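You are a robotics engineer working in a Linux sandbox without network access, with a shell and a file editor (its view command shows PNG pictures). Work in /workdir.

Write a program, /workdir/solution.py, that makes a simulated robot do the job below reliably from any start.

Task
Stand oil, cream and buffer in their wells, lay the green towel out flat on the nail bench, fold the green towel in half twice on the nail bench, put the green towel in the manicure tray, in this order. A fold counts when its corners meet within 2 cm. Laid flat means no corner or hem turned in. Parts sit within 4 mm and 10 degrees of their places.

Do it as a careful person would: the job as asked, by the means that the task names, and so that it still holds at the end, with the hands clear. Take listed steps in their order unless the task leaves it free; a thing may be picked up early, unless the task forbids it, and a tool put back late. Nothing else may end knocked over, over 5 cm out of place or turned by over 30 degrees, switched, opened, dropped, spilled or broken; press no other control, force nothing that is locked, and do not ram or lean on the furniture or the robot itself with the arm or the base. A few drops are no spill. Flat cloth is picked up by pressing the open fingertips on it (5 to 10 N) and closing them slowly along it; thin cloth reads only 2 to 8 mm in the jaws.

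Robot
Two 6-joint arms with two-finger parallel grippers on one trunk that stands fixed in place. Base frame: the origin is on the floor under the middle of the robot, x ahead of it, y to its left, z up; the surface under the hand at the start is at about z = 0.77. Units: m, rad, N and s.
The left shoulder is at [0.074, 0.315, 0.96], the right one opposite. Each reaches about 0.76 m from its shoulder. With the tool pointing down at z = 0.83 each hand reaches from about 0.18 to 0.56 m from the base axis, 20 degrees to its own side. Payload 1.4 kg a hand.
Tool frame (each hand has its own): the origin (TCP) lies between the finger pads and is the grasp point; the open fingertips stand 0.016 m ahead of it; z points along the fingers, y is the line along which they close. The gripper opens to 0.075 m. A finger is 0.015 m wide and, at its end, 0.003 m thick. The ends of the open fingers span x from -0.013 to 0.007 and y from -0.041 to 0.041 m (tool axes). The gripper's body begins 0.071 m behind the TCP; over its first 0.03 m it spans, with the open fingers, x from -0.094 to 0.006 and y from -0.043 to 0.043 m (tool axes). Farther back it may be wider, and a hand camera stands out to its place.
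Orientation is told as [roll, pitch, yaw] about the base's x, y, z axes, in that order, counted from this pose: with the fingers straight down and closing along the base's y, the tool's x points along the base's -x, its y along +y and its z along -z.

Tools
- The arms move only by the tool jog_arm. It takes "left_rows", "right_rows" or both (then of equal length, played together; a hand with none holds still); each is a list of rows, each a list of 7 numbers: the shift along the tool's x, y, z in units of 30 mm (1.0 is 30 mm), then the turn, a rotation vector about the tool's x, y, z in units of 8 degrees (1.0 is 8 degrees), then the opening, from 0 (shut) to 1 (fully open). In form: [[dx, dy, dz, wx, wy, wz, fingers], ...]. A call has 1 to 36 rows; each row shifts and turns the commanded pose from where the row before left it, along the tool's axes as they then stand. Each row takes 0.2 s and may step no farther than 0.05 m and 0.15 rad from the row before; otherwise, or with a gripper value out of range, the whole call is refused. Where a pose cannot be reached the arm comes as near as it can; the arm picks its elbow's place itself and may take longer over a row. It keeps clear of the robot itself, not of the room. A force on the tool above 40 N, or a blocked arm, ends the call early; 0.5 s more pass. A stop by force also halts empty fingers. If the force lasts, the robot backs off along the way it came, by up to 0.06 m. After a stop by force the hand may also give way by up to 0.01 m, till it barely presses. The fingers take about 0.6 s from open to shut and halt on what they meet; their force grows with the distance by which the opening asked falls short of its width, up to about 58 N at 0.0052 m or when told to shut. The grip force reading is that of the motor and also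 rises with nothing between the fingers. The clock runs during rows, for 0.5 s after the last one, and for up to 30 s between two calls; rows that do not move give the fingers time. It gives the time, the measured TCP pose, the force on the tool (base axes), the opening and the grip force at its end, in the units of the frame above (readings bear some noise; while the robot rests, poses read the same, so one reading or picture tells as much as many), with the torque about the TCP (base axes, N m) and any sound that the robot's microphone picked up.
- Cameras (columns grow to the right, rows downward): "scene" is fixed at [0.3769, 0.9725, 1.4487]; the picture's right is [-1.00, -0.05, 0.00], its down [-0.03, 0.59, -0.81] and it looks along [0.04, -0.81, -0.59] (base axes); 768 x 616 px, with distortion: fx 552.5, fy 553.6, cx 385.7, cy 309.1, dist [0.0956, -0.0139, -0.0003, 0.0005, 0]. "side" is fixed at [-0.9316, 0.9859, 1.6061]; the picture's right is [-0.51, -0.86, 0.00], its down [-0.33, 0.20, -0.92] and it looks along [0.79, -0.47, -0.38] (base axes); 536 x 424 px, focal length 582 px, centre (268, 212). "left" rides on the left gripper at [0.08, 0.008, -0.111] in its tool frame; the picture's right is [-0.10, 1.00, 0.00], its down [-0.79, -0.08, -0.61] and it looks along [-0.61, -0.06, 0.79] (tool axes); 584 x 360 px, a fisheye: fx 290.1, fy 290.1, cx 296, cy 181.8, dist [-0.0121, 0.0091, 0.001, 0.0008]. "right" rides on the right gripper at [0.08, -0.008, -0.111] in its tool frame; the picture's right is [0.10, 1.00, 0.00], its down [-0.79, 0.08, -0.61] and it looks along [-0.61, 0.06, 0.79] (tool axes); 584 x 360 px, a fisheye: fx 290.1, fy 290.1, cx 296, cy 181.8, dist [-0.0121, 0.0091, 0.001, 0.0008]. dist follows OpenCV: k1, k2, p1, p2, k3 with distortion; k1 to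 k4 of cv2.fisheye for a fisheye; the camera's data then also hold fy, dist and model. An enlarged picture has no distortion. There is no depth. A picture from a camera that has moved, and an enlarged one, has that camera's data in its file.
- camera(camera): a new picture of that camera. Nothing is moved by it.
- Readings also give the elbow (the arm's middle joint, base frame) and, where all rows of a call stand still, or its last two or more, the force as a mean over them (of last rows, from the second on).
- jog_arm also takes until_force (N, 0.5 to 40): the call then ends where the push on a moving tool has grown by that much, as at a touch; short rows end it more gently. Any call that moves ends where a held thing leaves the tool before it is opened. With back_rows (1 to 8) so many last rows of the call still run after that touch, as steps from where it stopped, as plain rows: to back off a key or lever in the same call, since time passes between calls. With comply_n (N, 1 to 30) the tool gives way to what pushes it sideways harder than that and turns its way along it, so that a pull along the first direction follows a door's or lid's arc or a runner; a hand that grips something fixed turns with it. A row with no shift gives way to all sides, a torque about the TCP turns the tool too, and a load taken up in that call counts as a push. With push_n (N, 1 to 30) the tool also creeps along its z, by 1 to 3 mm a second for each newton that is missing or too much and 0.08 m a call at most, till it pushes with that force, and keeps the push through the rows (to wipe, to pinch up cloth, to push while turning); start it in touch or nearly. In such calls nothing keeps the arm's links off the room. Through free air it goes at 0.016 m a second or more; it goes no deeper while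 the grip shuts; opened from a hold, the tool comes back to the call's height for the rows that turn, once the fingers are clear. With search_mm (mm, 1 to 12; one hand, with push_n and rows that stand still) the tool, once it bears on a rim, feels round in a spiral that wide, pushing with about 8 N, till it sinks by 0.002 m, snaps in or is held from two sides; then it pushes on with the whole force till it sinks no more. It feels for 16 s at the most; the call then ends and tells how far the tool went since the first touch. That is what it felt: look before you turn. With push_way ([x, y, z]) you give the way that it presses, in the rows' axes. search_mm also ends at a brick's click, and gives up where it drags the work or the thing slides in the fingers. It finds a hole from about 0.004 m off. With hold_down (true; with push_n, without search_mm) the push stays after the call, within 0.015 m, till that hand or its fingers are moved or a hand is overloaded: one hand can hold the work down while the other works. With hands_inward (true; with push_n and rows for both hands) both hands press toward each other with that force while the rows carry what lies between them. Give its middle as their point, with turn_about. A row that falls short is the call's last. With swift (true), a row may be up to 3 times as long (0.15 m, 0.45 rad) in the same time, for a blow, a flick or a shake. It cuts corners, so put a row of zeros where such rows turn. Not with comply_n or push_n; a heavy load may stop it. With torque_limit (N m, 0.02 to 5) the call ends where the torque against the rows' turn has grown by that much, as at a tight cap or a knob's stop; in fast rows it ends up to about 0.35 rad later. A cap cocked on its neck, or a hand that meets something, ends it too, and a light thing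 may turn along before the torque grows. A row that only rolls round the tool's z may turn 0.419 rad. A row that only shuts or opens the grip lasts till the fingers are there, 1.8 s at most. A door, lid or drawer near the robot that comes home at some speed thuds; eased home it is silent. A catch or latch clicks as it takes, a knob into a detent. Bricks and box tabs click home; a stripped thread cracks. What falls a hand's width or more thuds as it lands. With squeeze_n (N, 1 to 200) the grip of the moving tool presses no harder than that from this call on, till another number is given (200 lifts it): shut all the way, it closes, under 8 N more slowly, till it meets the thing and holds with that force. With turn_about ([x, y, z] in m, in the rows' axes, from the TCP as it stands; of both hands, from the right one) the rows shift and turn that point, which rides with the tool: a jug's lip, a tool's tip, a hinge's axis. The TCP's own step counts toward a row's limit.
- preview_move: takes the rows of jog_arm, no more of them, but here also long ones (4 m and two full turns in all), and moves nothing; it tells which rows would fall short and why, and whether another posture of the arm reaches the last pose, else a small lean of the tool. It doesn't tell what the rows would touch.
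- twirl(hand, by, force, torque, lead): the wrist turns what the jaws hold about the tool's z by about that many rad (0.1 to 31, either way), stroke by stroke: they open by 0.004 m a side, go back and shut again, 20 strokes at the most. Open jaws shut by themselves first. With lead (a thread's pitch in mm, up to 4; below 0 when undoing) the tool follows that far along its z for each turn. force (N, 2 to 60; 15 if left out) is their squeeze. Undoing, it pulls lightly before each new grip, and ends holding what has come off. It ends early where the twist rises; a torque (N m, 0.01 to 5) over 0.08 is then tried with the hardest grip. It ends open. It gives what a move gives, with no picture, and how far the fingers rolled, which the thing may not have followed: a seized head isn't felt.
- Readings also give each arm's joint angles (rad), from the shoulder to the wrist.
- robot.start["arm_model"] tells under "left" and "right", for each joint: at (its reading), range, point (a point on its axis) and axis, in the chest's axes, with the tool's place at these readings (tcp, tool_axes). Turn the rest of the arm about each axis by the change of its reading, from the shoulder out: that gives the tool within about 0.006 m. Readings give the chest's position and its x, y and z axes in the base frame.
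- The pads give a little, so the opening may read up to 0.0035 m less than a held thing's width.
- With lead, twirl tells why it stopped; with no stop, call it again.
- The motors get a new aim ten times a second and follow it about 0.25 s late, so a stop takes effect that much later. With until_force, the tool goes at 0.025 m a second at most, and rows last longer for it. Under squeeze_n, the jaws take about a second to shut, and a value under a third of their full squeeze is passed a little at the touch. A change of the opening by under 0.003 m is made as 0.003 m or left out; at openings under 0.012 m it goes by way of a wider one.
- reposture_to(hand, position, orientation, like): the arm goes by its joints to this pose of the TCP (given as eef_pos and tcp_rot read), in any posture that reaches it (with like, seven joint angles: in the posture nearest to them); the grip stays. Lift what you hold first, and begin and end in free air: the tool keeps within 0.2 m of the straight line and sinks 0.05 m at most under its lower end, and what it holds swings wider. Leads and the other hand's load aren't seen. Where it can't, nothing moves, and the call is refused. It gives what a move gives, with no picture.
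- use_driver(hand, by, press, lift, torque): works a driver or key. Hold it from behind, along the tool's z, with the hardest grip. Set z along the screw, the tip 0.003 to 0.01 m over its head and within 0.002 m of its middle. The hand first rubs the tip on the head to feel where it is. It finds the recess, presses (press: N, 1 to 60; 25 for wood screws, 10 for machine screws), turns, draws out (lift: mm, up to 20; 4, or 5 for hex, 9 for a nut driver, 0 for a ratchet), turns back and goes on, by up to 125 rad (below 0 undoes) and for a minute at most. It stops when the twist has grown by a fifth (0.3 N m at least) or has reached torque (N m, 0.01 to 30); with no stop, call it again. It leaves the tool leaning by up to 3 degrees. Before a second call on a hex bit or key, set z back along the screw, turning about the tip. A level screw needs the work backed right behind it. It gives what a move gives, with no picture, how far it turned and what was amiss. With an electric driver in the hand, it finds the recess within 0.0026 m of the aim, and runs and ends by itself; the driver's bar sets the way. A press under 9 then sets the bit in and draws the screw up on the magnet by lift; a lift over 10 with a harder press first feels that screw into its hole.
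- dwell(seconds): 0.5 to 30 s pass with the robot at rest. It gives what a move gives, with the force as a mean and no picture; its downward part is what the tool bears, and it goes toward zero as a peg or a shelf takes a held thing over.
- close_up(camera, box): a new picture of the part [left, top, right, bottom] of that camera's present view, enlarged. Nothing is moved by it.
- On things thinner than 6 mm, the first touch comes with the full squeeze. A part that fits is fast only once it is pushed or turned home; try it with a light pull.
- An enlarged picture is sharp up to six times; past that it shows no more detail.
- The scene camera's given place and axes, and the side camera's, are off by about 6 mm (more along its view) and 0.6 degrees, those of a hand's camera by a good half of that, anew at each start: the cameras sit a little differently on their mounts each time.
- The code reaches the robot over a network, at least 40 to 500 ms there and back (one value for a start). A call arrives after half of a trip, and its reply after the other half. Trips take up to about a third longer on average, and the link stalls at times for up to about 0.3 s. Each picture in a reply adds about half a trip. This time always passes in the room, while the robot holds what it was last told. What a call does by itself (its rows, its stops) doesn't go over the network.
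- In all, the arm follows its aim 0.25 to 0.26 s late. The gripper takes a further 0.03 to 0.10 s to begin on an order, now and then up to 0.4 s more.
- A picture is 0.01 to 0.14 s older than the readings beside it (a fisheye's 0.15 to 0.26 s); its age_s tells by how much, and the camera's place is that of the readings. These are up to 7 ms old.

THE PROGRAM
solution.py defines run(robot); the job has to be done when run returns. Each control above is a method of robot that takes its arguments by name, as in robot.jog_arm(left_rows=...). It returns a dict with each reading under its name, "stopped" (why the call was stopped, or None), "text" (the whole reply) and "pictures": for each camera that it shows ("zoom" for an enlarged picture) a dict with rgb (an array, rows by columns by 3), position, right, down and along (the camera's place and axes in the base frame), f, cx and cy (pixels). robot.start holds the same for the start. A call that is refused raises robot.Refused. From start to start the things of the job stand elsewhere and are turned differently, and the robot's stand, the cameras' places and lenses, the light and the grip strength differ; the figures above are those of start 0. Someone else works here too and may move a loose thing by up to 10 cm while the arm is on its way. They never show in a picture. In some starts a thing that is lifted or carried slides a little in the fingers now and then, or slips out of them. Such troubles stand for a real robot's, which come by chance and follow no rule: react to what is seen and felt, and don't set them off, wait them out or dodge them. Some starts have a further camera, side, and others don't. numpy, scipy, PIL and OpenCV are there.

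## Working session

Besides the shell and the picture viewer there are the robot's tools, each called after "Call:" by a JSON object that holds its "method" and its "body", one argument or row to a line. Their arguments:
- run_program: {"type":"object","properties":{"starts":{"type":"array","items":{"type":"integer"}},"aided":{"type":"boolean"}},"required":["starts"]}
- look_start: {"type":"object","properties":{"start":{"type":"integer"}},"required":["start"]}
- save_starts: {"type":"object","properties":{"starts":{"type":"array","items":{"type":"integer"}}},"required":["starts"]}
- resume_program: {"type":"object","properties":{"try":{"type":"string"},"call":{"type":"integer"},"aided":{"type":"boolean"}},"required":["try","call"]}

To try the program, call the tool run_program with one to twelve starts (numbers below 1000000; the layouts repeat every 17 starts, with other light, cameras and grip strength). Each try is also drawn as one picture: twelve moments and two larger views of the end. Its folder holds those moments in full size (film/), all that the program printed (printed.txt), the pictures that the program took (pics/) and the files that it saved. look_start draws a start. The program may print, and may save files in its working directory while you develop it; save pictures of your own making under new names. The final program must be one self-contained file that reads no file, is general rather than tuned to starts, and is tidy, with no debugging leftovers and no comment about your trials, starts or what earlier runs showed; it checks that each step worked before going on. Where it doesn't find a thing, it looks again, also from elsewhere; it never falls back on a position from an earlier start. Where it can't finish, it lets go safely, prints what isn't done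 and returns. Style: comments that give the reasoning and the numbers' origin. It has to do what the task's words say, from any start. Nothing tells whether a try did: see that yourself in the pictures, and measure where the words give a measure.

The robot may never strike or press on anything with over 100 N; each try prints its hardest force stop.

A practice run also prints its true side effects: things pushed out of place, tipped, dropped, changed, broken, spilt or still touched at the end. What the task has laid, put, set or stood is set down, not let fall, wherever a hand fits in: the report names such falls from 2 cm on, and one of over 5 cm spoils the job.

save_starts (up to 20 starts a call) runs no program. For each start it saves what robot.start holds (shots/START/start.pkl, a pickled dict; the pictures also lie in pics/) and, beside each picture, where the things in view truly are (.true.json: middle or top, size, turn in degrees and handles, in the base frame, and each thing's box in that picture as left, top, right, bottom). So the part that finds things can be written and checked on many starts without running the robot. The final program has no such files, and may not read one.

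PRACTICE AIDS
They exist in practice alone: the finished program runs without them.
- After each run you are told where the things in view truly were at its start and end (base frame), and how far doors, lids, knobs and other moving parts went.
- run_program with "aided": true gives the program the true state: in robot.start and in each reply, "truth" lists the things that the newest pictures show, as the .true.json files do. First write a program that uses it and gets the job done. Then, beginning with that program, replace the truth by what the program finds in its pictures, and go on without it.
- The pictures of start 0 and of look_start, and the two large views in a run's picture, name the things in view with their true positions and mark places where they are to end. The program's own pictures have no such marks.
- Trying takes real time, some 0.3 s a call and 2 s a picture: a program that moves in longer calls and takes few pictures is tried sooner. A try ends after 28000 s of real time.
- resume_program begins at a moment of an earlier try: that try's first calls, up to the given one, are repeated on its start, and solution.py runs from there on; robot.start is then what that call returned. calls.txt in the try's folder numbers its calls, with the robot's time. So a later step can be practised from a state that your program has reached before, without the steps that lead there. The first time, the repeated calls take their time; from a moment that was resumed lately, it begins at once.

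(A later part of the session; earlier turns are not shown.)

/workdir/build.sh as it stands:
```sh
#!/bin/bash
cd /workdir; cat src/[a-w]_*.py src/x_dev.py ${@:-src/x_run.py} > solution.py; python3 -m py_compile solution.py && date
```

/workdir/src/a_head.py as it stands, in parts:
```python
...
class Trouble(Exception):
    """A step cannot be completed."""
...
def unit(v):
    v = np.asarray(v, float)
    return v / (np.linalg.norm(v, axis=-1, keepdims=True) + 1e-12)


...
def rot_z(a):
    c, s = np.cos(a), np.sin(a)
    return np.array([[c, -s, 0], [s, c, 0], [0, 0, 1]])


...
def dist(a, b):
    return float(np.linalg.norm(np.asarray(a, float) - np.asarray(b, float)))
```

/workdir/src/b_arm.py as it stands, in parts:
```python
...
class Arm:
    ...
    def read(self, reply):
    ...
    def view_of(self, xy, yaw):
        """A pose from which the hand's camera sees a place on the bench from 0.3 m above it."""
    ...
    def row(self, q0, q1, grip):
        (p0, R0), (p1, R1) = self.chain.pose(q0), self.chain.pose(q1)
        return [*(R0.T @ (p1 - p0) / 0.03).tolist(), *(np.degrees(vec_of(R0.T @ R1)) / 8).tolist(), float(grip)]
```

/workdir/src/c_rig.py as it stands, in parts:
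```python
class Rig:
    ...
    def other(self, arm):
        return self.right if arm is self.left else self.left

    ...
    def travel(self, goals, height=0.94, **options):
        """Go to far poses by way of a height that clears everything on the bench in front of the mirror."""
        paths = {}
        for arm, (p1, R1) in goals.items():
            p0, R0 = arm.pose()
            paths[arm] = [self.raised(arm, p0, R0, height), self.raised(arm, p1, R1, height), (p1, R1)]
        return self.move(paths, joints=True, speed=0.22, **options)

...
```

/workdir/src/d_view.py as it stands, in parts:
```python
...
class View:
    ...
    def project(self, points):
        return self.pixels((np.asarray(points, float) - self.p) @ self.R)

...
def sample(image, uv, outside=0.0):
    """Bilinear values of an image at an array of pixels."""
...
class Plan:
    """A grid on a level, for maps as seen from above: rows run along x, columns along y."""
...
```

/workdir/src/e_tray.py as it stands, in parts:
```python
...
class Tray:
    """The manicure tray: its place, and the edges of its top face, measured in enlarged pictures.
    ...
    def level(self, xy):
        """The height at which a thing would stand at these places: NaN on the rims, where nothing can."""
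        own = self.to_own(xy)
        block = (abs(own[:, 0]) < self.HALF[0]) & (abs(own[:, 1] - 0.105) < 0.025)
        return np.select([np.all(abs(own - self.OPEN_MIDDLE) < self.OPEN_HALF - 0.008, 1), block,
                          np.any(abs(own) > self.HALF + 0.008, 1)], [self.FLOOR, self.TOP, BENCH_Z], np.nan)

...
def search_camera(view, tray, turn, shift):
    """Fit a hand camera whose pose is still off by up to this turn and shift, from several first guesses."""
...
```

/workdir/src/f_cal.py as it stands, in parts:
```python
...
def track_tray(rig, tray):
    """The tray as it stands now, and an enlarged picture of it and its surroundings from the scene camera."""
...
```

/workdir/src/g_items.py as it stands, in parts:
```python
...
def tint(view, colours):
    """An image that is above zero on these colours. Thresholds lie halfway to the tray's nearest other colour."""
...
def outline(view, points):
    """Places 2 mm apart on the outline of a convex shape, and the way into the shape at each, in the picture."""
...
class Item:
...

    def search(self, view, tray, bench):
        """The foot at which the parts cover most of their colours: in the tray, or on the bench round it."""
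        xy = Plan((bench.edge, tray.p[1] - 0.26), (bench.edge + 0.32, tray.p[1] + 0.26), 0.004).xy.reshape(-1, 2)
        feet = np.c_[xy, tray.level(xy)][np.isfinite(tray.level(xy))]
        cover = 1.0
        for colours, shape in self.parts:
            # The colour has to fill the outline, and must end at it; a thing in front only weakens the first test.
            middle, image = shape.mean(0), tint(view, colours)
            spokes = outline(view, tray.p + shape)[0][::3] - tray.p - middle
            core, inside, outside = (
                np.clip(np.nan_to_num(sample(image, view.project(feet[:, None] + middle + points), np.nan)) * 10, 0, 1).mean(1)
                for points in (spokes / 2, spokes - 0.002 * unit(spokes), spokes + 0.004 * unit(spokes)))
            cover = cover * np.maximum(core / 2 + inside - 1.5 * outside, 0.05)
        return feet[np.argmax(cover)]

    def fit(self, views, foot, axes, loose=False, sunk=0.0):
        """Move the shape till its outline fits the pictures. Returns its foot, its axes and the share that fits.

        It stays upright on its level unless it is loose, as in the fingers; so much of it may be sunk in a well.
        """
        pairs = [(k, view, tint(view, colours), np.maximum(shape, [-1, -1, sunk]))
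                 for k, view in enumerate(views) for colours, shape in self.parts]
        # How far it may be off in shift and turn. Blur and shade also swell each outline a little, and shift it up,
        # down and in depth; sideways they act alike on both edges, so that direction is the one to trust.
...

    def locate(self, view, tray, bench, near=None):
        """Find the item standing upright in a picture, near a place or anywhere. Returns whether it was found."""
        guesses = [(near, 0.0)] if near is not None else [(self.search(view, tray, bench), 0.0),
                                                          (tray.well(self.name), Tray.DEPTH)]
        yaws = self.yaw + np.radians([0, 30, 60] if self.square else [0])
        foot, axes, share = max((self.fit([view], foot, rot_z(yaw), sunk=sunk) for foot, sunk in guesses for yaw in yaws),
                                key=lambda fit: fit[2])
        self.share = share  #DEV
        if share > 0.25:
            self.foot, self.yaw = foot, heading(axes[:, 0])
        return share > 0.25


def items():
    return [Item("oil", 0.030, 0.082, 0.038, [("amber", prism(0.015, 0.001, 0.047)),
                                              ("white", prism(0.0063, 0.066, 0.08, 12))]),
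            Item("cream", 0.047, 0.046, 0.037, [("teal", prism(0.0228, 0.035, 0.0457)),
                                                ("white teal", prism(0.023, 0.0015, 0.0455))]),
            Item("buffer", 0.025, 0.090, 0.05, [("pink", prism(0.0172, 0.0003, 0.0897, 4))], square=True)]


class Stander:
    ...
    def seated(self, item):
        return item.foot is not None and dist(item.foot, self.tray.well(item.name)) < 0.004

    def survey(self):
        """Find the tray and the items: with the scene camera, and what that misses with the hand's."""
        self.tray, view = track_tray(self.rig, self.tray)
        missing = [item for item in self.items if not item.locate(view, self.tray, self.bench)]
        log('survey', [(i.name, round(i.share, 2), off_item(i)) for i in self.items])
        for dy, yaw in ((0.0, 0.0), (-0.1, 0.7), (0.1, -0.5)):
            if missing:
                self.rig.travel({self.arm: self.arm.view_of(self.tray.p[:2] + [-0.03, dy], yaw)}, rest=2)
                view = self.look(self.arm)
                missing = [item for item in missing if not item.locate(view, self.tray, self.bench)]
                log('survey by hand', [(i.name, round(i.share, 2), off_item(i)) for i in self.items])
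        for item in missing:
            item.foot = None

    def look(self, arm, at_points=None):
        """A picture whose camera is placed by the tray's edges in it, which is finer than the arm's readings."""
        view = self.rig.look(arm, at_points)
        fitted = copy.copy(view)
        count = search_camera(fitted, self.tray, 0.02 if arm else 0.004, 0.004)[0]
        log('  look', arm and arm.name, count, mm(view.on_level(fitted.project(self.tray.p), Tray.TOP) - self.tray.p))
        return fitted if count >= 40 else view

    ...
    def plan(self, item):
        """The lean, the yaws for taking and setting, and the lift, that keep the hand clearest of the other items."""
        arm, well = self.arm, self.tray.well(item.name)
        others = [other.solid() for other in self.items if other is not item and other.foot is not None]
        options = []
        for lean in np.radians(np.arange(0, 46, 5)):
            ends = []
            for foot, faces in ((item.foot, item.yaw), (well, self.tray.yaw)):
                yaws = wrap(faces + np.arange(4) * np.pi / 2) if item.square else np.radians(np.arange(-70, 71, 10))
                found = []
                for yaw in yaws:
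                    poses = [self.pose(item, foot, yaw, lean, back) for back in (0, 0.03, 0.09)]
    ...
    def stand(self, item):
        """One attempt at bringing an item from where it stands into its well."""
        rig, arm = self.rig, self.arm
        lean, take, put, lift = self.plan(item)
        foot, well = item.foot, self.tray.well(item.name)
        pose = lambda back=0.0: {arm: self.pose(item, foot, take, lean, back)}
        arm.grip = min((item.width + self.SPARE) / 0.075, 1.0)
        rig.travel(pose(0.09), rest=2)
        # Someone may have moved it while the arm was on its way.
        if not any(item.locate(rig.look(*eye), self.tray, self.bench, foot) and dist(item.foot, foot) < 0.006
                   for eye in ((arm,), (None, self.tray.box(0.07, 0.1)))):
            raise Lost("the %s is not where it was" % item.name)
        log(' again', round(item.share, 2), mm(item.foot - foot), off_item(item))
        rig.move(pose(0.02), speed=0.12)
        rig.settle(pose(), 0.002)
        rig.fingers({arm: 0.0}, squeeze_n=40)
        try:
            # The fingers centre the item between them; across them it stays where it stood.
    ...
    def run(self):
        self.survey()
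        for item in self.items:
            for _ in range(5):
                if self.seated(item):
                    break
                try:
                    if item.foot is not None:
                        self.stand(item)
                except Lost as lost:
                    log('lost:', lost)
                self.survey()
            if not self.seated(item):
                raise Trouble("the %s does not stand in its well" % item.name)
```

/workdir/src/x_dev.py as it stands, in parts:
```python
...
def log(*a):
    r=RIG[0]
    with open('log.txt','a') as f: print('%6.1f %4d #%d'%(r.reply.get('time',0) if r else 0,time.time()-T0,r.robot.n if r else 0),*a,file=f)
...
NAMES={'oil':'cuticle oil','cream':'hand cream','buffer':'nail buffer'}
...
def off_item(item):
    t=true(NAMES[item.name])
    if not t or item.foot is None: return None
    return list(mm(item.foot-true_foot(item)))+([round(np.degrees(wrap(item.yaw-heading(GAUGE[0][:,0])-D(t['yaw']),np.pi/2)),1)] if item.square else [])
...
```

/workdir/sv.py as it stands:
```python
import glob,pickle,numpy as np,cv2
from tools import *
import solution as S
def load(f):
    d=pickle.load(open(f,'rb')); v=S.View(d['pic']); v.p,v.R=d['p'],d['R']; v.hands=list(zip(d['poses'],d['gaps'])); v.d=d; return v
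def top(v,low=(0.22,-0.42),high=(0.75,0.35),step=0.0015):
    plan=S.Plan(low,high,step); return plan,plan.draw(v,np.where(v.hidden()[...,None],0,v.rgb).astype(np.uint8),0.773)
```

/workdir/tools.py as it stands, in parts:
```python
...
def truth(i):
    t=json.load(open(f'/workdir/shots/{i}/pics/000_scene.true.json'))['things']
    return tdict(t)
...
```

View /workdir/v/a.png

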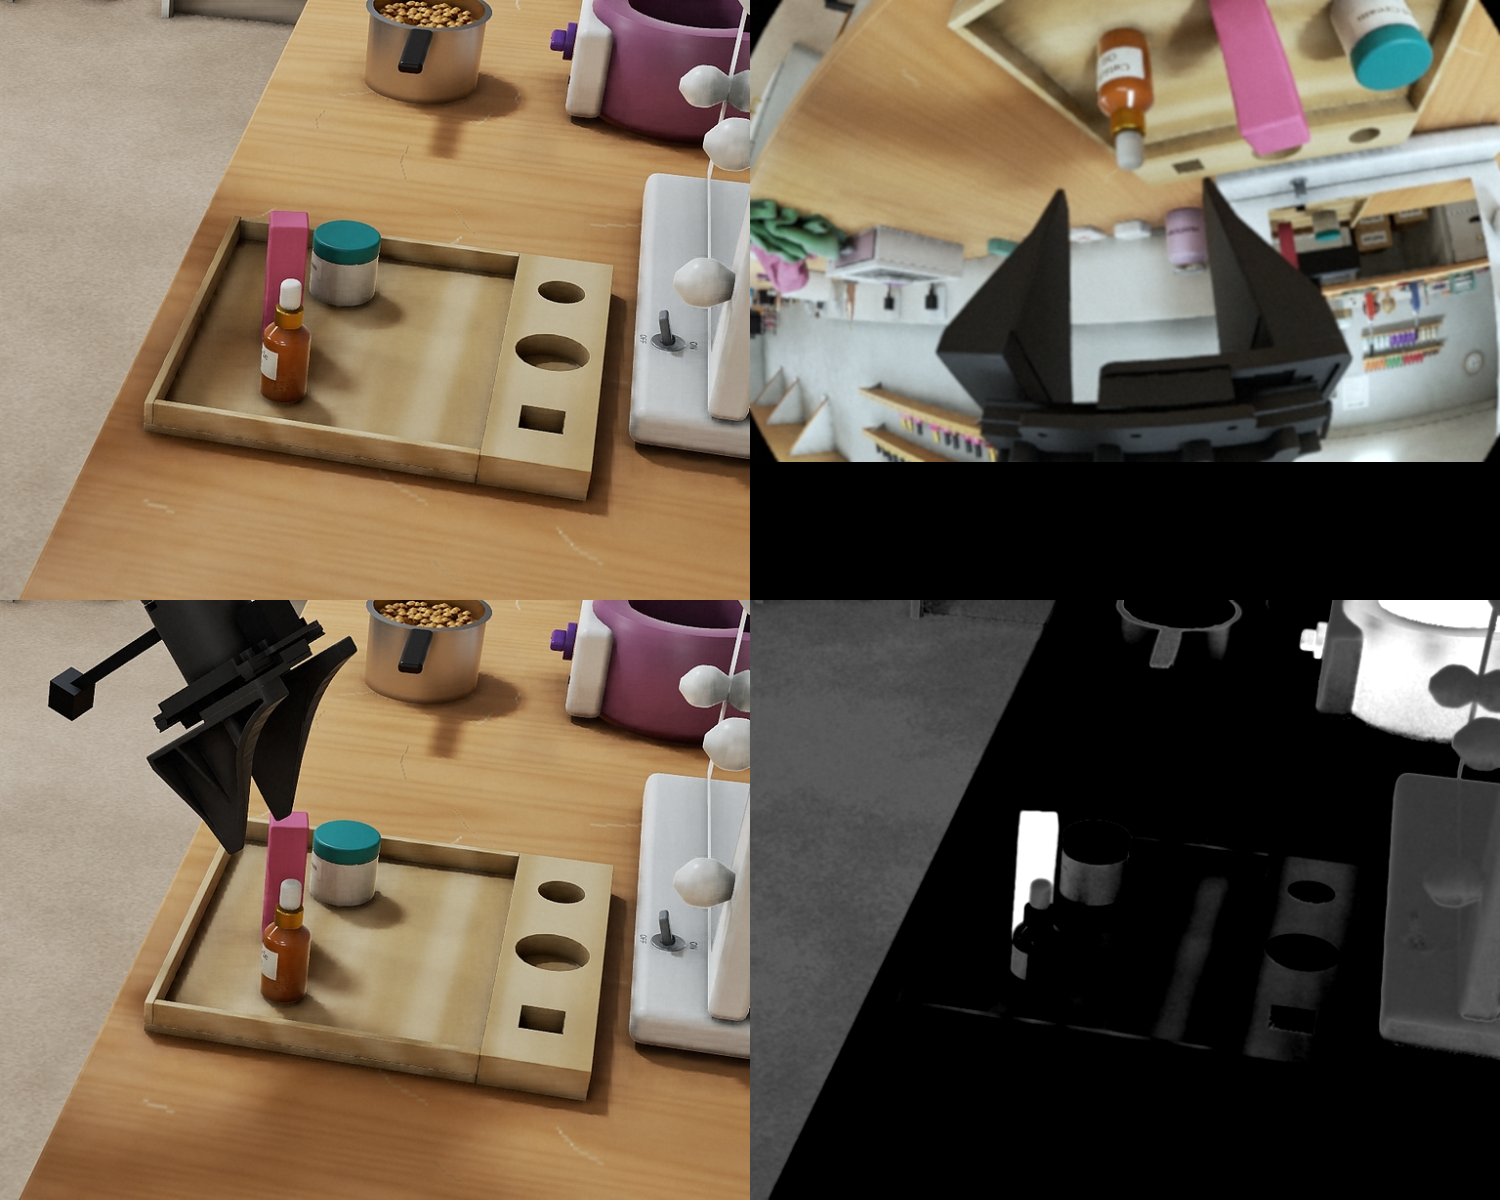

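```bash
cd /workdir && python3 - <<'E'
s=open('src/g_items.py').read()
a=s.index('    def search(self, view, tray, bench):'); b=s.index('    def fit(self, views')
s=s[:a]+'''    def search(self, views, tray, bench):
        """The foot at which the parts cover most of their colours: in the tray, or on the bench round it."""
        xy = Plan((bench.edge, tray.p[1] - 0.26), (bench.edge + 0.32, tray.p[1] + 0.26), 0.004).xy.reshape(-1, 2)
        feet = np.c_[xy, tray.level(xy)][np.isfinite(tray.level(xy))]
        cover = 1.0
        for view, (colours, shape) in itertools.product(views, self.parts):
            # The colour has to fill the outline, and must end at it; a thing in front only weakens the first test.
            middle, image = shape.mean(0), np.clip(np.nan_to_num(tint(view, colours)) * 10, 0, 1)
            spokes = outline(view, tray.p + shape)[0][::3] - tray.p - middle
            core, inside, outside = (
                sample(image, view.project(feet[:, None] + middle + points)).mean(1)
                for points in (spokes / 2, spokes - 0.002 * unit(spokes), spokes + 0.004 * unit(spokes)))
            cover = cover * np.maximum(core / 2 + inside - 1.5 * outside, 0.05)
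        return feet[np.argmax(cover)]

'''+s[b:]
s=s.replace('def locate(self, view, tray, bench, near=None):','def locate(self, views, tray, bench, near=None):').replace('standing upright in a picture,','standing upright in some pictures,')
s=s.replace('self.search(view, tray, bench)','self.search(views, tray, bench)').replace('self.fit([view], foot, rot_z(yaw), sunk=sunk)','self.fit(views, foot, rot_z(yaw), sunk=sunk)')
a=s.index('    def survey(self):'); b=s.index('    def look(self, arm, at_points')
s=s[:a]+'''    def survey(self):
        """Find the tray and the items. One may hide another, so the scene camera and the hand's work together."""
        missing = self.items
        for dy, yaw in ((0.0, 0.0), (-0.1, 0.7), (0.1, -0.5)):
            self.tray, view = track_tray(self.rig, self.tray)
            self.rig.travel({self.arm: self.arm.view_of(self.tray.p[:2] + [-0.03, dy], yaw)}, rest=2)
            views = [view, self.look(self.arm)]
            missing = [item for item in missing if not item.locate(views, self.tray, self.bench)]
            log('survey', [(i.name, round(i.share, 2), off_item(i)) for i in self.items])
            if not missing:
                return
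        raise Trouble("the %s is nowhere to be seen standing" % missing[0].name)

'''+s[b:]
s=s.replace('item.locate(rig.look(*eye), self.tray','item.locate([rig.look(*eye)], self.tray')
s=s.replace('''                    if item.foot is not None:
                        self.stand(item)
''','''                    self.stand(item)
''').replace('return item.foot is not None and dist(','return dist(').replace(' if other is not item and other.foot is not None]',' if other is not item]')
open('src/g_items.py','w').write(s)
E
./build.sh; cat > t_loc.py <<'E'
from sv import *
import time,sys
B=type('R',(),{})()
for n in (0,1,2,3,10,12):
    fs=sorted(glob.glob(f'runs/015_start{n}/s*.pkl')); V=[load(f) for f in fs[:14]]
    v=[x for x,f in zip(V,fs) if 'track' in f][0]; h=[x for x in V if x.d['cam']=='left'][0]; T=truth(n); t=T['manicure tray']; tray=S.Tray(t['centre'][:2],np.radians(t['yaw']))
    B.edge=T['nail bench_top']['top'][0]-0.215
    c=S.search_camera(v,tray,0.04,0.01)[0],S.search_camera(h,tray,0.2,0.03)[0]; t1=time.time(); row=[]
    for it in S.items():
        ok=it.locate([v,h],tray,B); row.append('%s %.2f %s'%(it.name,it.share,np.round((it.foot[:2]-T[S.NAMES[it.name]]['centre'][:2])*1e3,1) if ok else '-'))
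    print(n,c,'%.1f'%(time.time()-t1),' | '.join(row))
E
python3 t_loc.py; cat /tmp/j_old.py | head -120
```

```text
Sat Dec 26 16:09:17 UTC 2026
0 (476, 322) 4.8 oil 0.32 [ 0.4 -0.9] | cream 0.64 [ 0.1 -1.7] | buffer 0.71 [0.1 0.2]
1 (509, 301) 4.7 oil 0.39 [-0.6 -0.7] | cream 0.57 [ 0.1 -1.1] | buffer 0.75 [-0.5  0. ]
2 (489, 388) 4.7 oil 0.38 [-0.1  0.9] | cream 0.52 [-0.4 -0.3] | buffer 0.39 [-0.2 -0.3]
3 (454, 273) 4.6 oil 0.45 [-0.8 -0.2] | cream 0.63 [ 0.  -0.1] | buffer 0.62 [0.1 0.7]
10 (501, 359) 4.8 oil 0.31 [-0.5 -0.2] | cream 0.55 [-0.4 -0. ] | buffer 0.65 [-1.4  1. ]
12 (507, 348) 4.4 oil 0.32 [ 1.  -0.7] | cream 0.55 [-0.   1.1] | buffer 0.70 [0.4 0.5]


class Spreader:
    """Lays the towel out flat.

    Whatever it hangs from, its lowest point is a true corner, and when it is then drawn down onto the bench that
    corner trails, flat and free. So each lay hands over a corner to pinch for the next.
    """

    def __init__(self, hands):
        self.hands, self.rig, self.bench = hands, hands.rig, hands.bench

    @staticmethod
    def any_yaw(arm, xy):
        return arm.outward(xy) + np.radians([0, 15, -15, 30, -30, 45, -45, 60, -60])

    def overview(self):
        self.rig.park()
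        box = [self.bench.place(u, v, 0) for u in (-0.05, 0.42) for v in (-0.5, 0.3)]
        return Cloth([keepview(self.rig.look(None, box), 'over')])

    def grab(self):
        """Take the heap anywhere, with the right hand."""
        arm = self.rig.right
        cloth = self.hands.survey(arm, self.overview().outline.mean(0))
        deep = cloth.plan.xy[cloth.inside > min(0.035, 0.9 * cloth.inside.max())]
        xy = deep[np.argmin(np.linalg.norm(deep - self.bench.place(0.08, -0.1, 0)[:2], axis=1))]
        xy, R = self.hands.grasp(arm, cloth, xy, 0.05, self.any_yaw(arm, xy))
        arm.grip = 0.05 / 0.075
        self.rig.travel({arm: self.hands.pose(at(xy, BENCH_Z + 0.07), R)}, height=0.9)
        self.hands.take({arm: (xy, R)}, 0.004)
        if arm not in self.hands.holding:
            raise Lost("the towel does not come up in the fingers")

    def drag(self):
        """Hang the towel from the right hand and draw it down to the right, so that its lowest corner trails."""
        arm, place = self.rig.right, self.bench.place
        self.hands.carry({arm: [(arm.tip() + [0, 0, 0.12], arm.yaw()), (place(0.15, 0.14, 0.49), None)]}, 0.25, rest=3)
        log(' hung', mm(arm.gap), tw())
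        self.hands.carry({arm: [(place(0.10, -0.36, 0.02), None)]})
        log(' dragged', tw())

    def take_tail(self, arm):
        start = self.bench.place(0.10, -0.36, 0)[:2]
        direction = unit(self.bench.place(0.15, 0.14, 0)[:2] - start)
        cloth = self.hands.survey(arm, start + direction * (0.33 if arm is self.rig.right else 0.44))
        tail = cloth.extreme(direction)
        if tail is None:
            raise Lost("the towel is not in sight")
        self.hands.pinch(cloth, {arm: (tail, direction, self.any_yaw(arm, tail))})

    def lay_outward(self, depth, most):
        """With the towel stretched between the hands, draw it down away from the robot: its lower end trails."""
        hands, place, arms = self.hands, self.bench.place, self.rig.arms
        half = min(hands.width(), most - 0.06) / 2
        hands.carry({arm: [(arm.tip() + [0, 0, 0.06], arm.yaw()), (place(0.08, arm.side * half, depth + 0.03), -0.3 * arm.side)]
                     for arm in arms})
        half = hands.stretch(most) / 2
        log(' stretched', mm(2 * half), tw())
        if SNAP: snap(self.rig, 'hang', None, [place(a, b, c) for a in (-.05, .2) for b in (-.25, .25) for c in (0, .3)])
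        hands.carry({arm: [(place(0.0, arm.side * half, depth + 0.02), -0.3 * arm.side),
                           (place(0.12, arm.side * half, depth - 0.09), -0.3 * arm.side),
                           (place(0.22, arm.side * min(half, 0.18), 0.035), -0.3 * arm.side)] for arm in arms}, 0.15)
        log(' laid out', tw())

    def open_up(self):
        hands, (left, right) = self.hands, self.rig.arms
        self.grab()
        self.drag()
        hands.release(right)
        self.take_tail(right)
        self.drag()
        self.take_tail(left)
        self.lay_outward(0.22, 0.45)
        hands.release(right)
        expected = self.bench.place(0.04, -0.09, 0)[:2]
        cloth = hands.survey(right, expected + [0.03, 0])
        direction = np.array([-1.0, -0.2])
        corner = cloth.extreme(direction, expected - [0, 0.04], 0.13)
        if corner is None:
            raise Lost("the towel is not in sight")
        hands.pinch(cloth, {right: (corner, direction, self.any_yaw(right, corner))})
        self.lay_outward(SHORT - 0.01, 0.37)
        hands.release(left, right)
        log('opened', tw())

    def take_near_hem(self, cloth):
        wanted = {}
        for arm in self.rig.arms:
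            direction = np.array([-1.0, 0.7 * arm.side])
            corner = cloth.extreme(direction)
            wanted[arm] = corner, direction, np.radians([-45, -30, -15, 0]) * arm.side
        self.hands.pinch(cloth, wanted)

    def lay_flat(self, cloth):
        hands, place, arms = self.hands, self.bench.place, self.rig.arms
        self.take_near_hem(cloth)
        half = hands.width() / 2
        yaws = {arm: arm.yaw() for arm in arms}
        hands.carry({arm: [(place(0.1, arm.side * half, SHORT + 0.02), yaws[arm])] for arm in arms})
        half = hands.stretch(0.37) / 2
        hands.carry({arm: [(place(0.31, arm.side * half, SHORT + 0.005), yaws[arm])] for arm in arms}, 0.15, rest=4)
        log(' hangs', mm(2 * half), tw())
        hands.carry({arm: [(place(0.10, arm.side * half, 0.06), yaws[arm]), (place(0.035, arm.side * half, 0.012), yaws[arm])] for arm in arms}, 0.12)
        log(' down', [mm(a.tip()) for a in arms], tw())
        hands.release(*arms)
        log('flat', tw())
```

```bash
cd /workdir; ls runs | tr '\n' ' '
```

```text
002_start0 004_start0 004_start2 004_start4 004_start8 005_start4 005_start8 006_start10 006_start7 007_start12 007_start15 007_start2 007_start4 007_start7 007_start8 008_start8 009_start0 009_start1 009_start10 009_start11 009_start12 009_start14 009_start15 009_start2 009_start3 009_start4 009_start7 009_start8 010_start8 011_start0 011_start1 011_start10 011_start15 011_start2 011_start3 012_start0 012_start1 012_start10 012_start2 013_start0 013_start1 013_start10 013_start2 014_start10 014_start27 015_start0 015_start1 015_start10 015_start12 015_start2 015_start3 
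```

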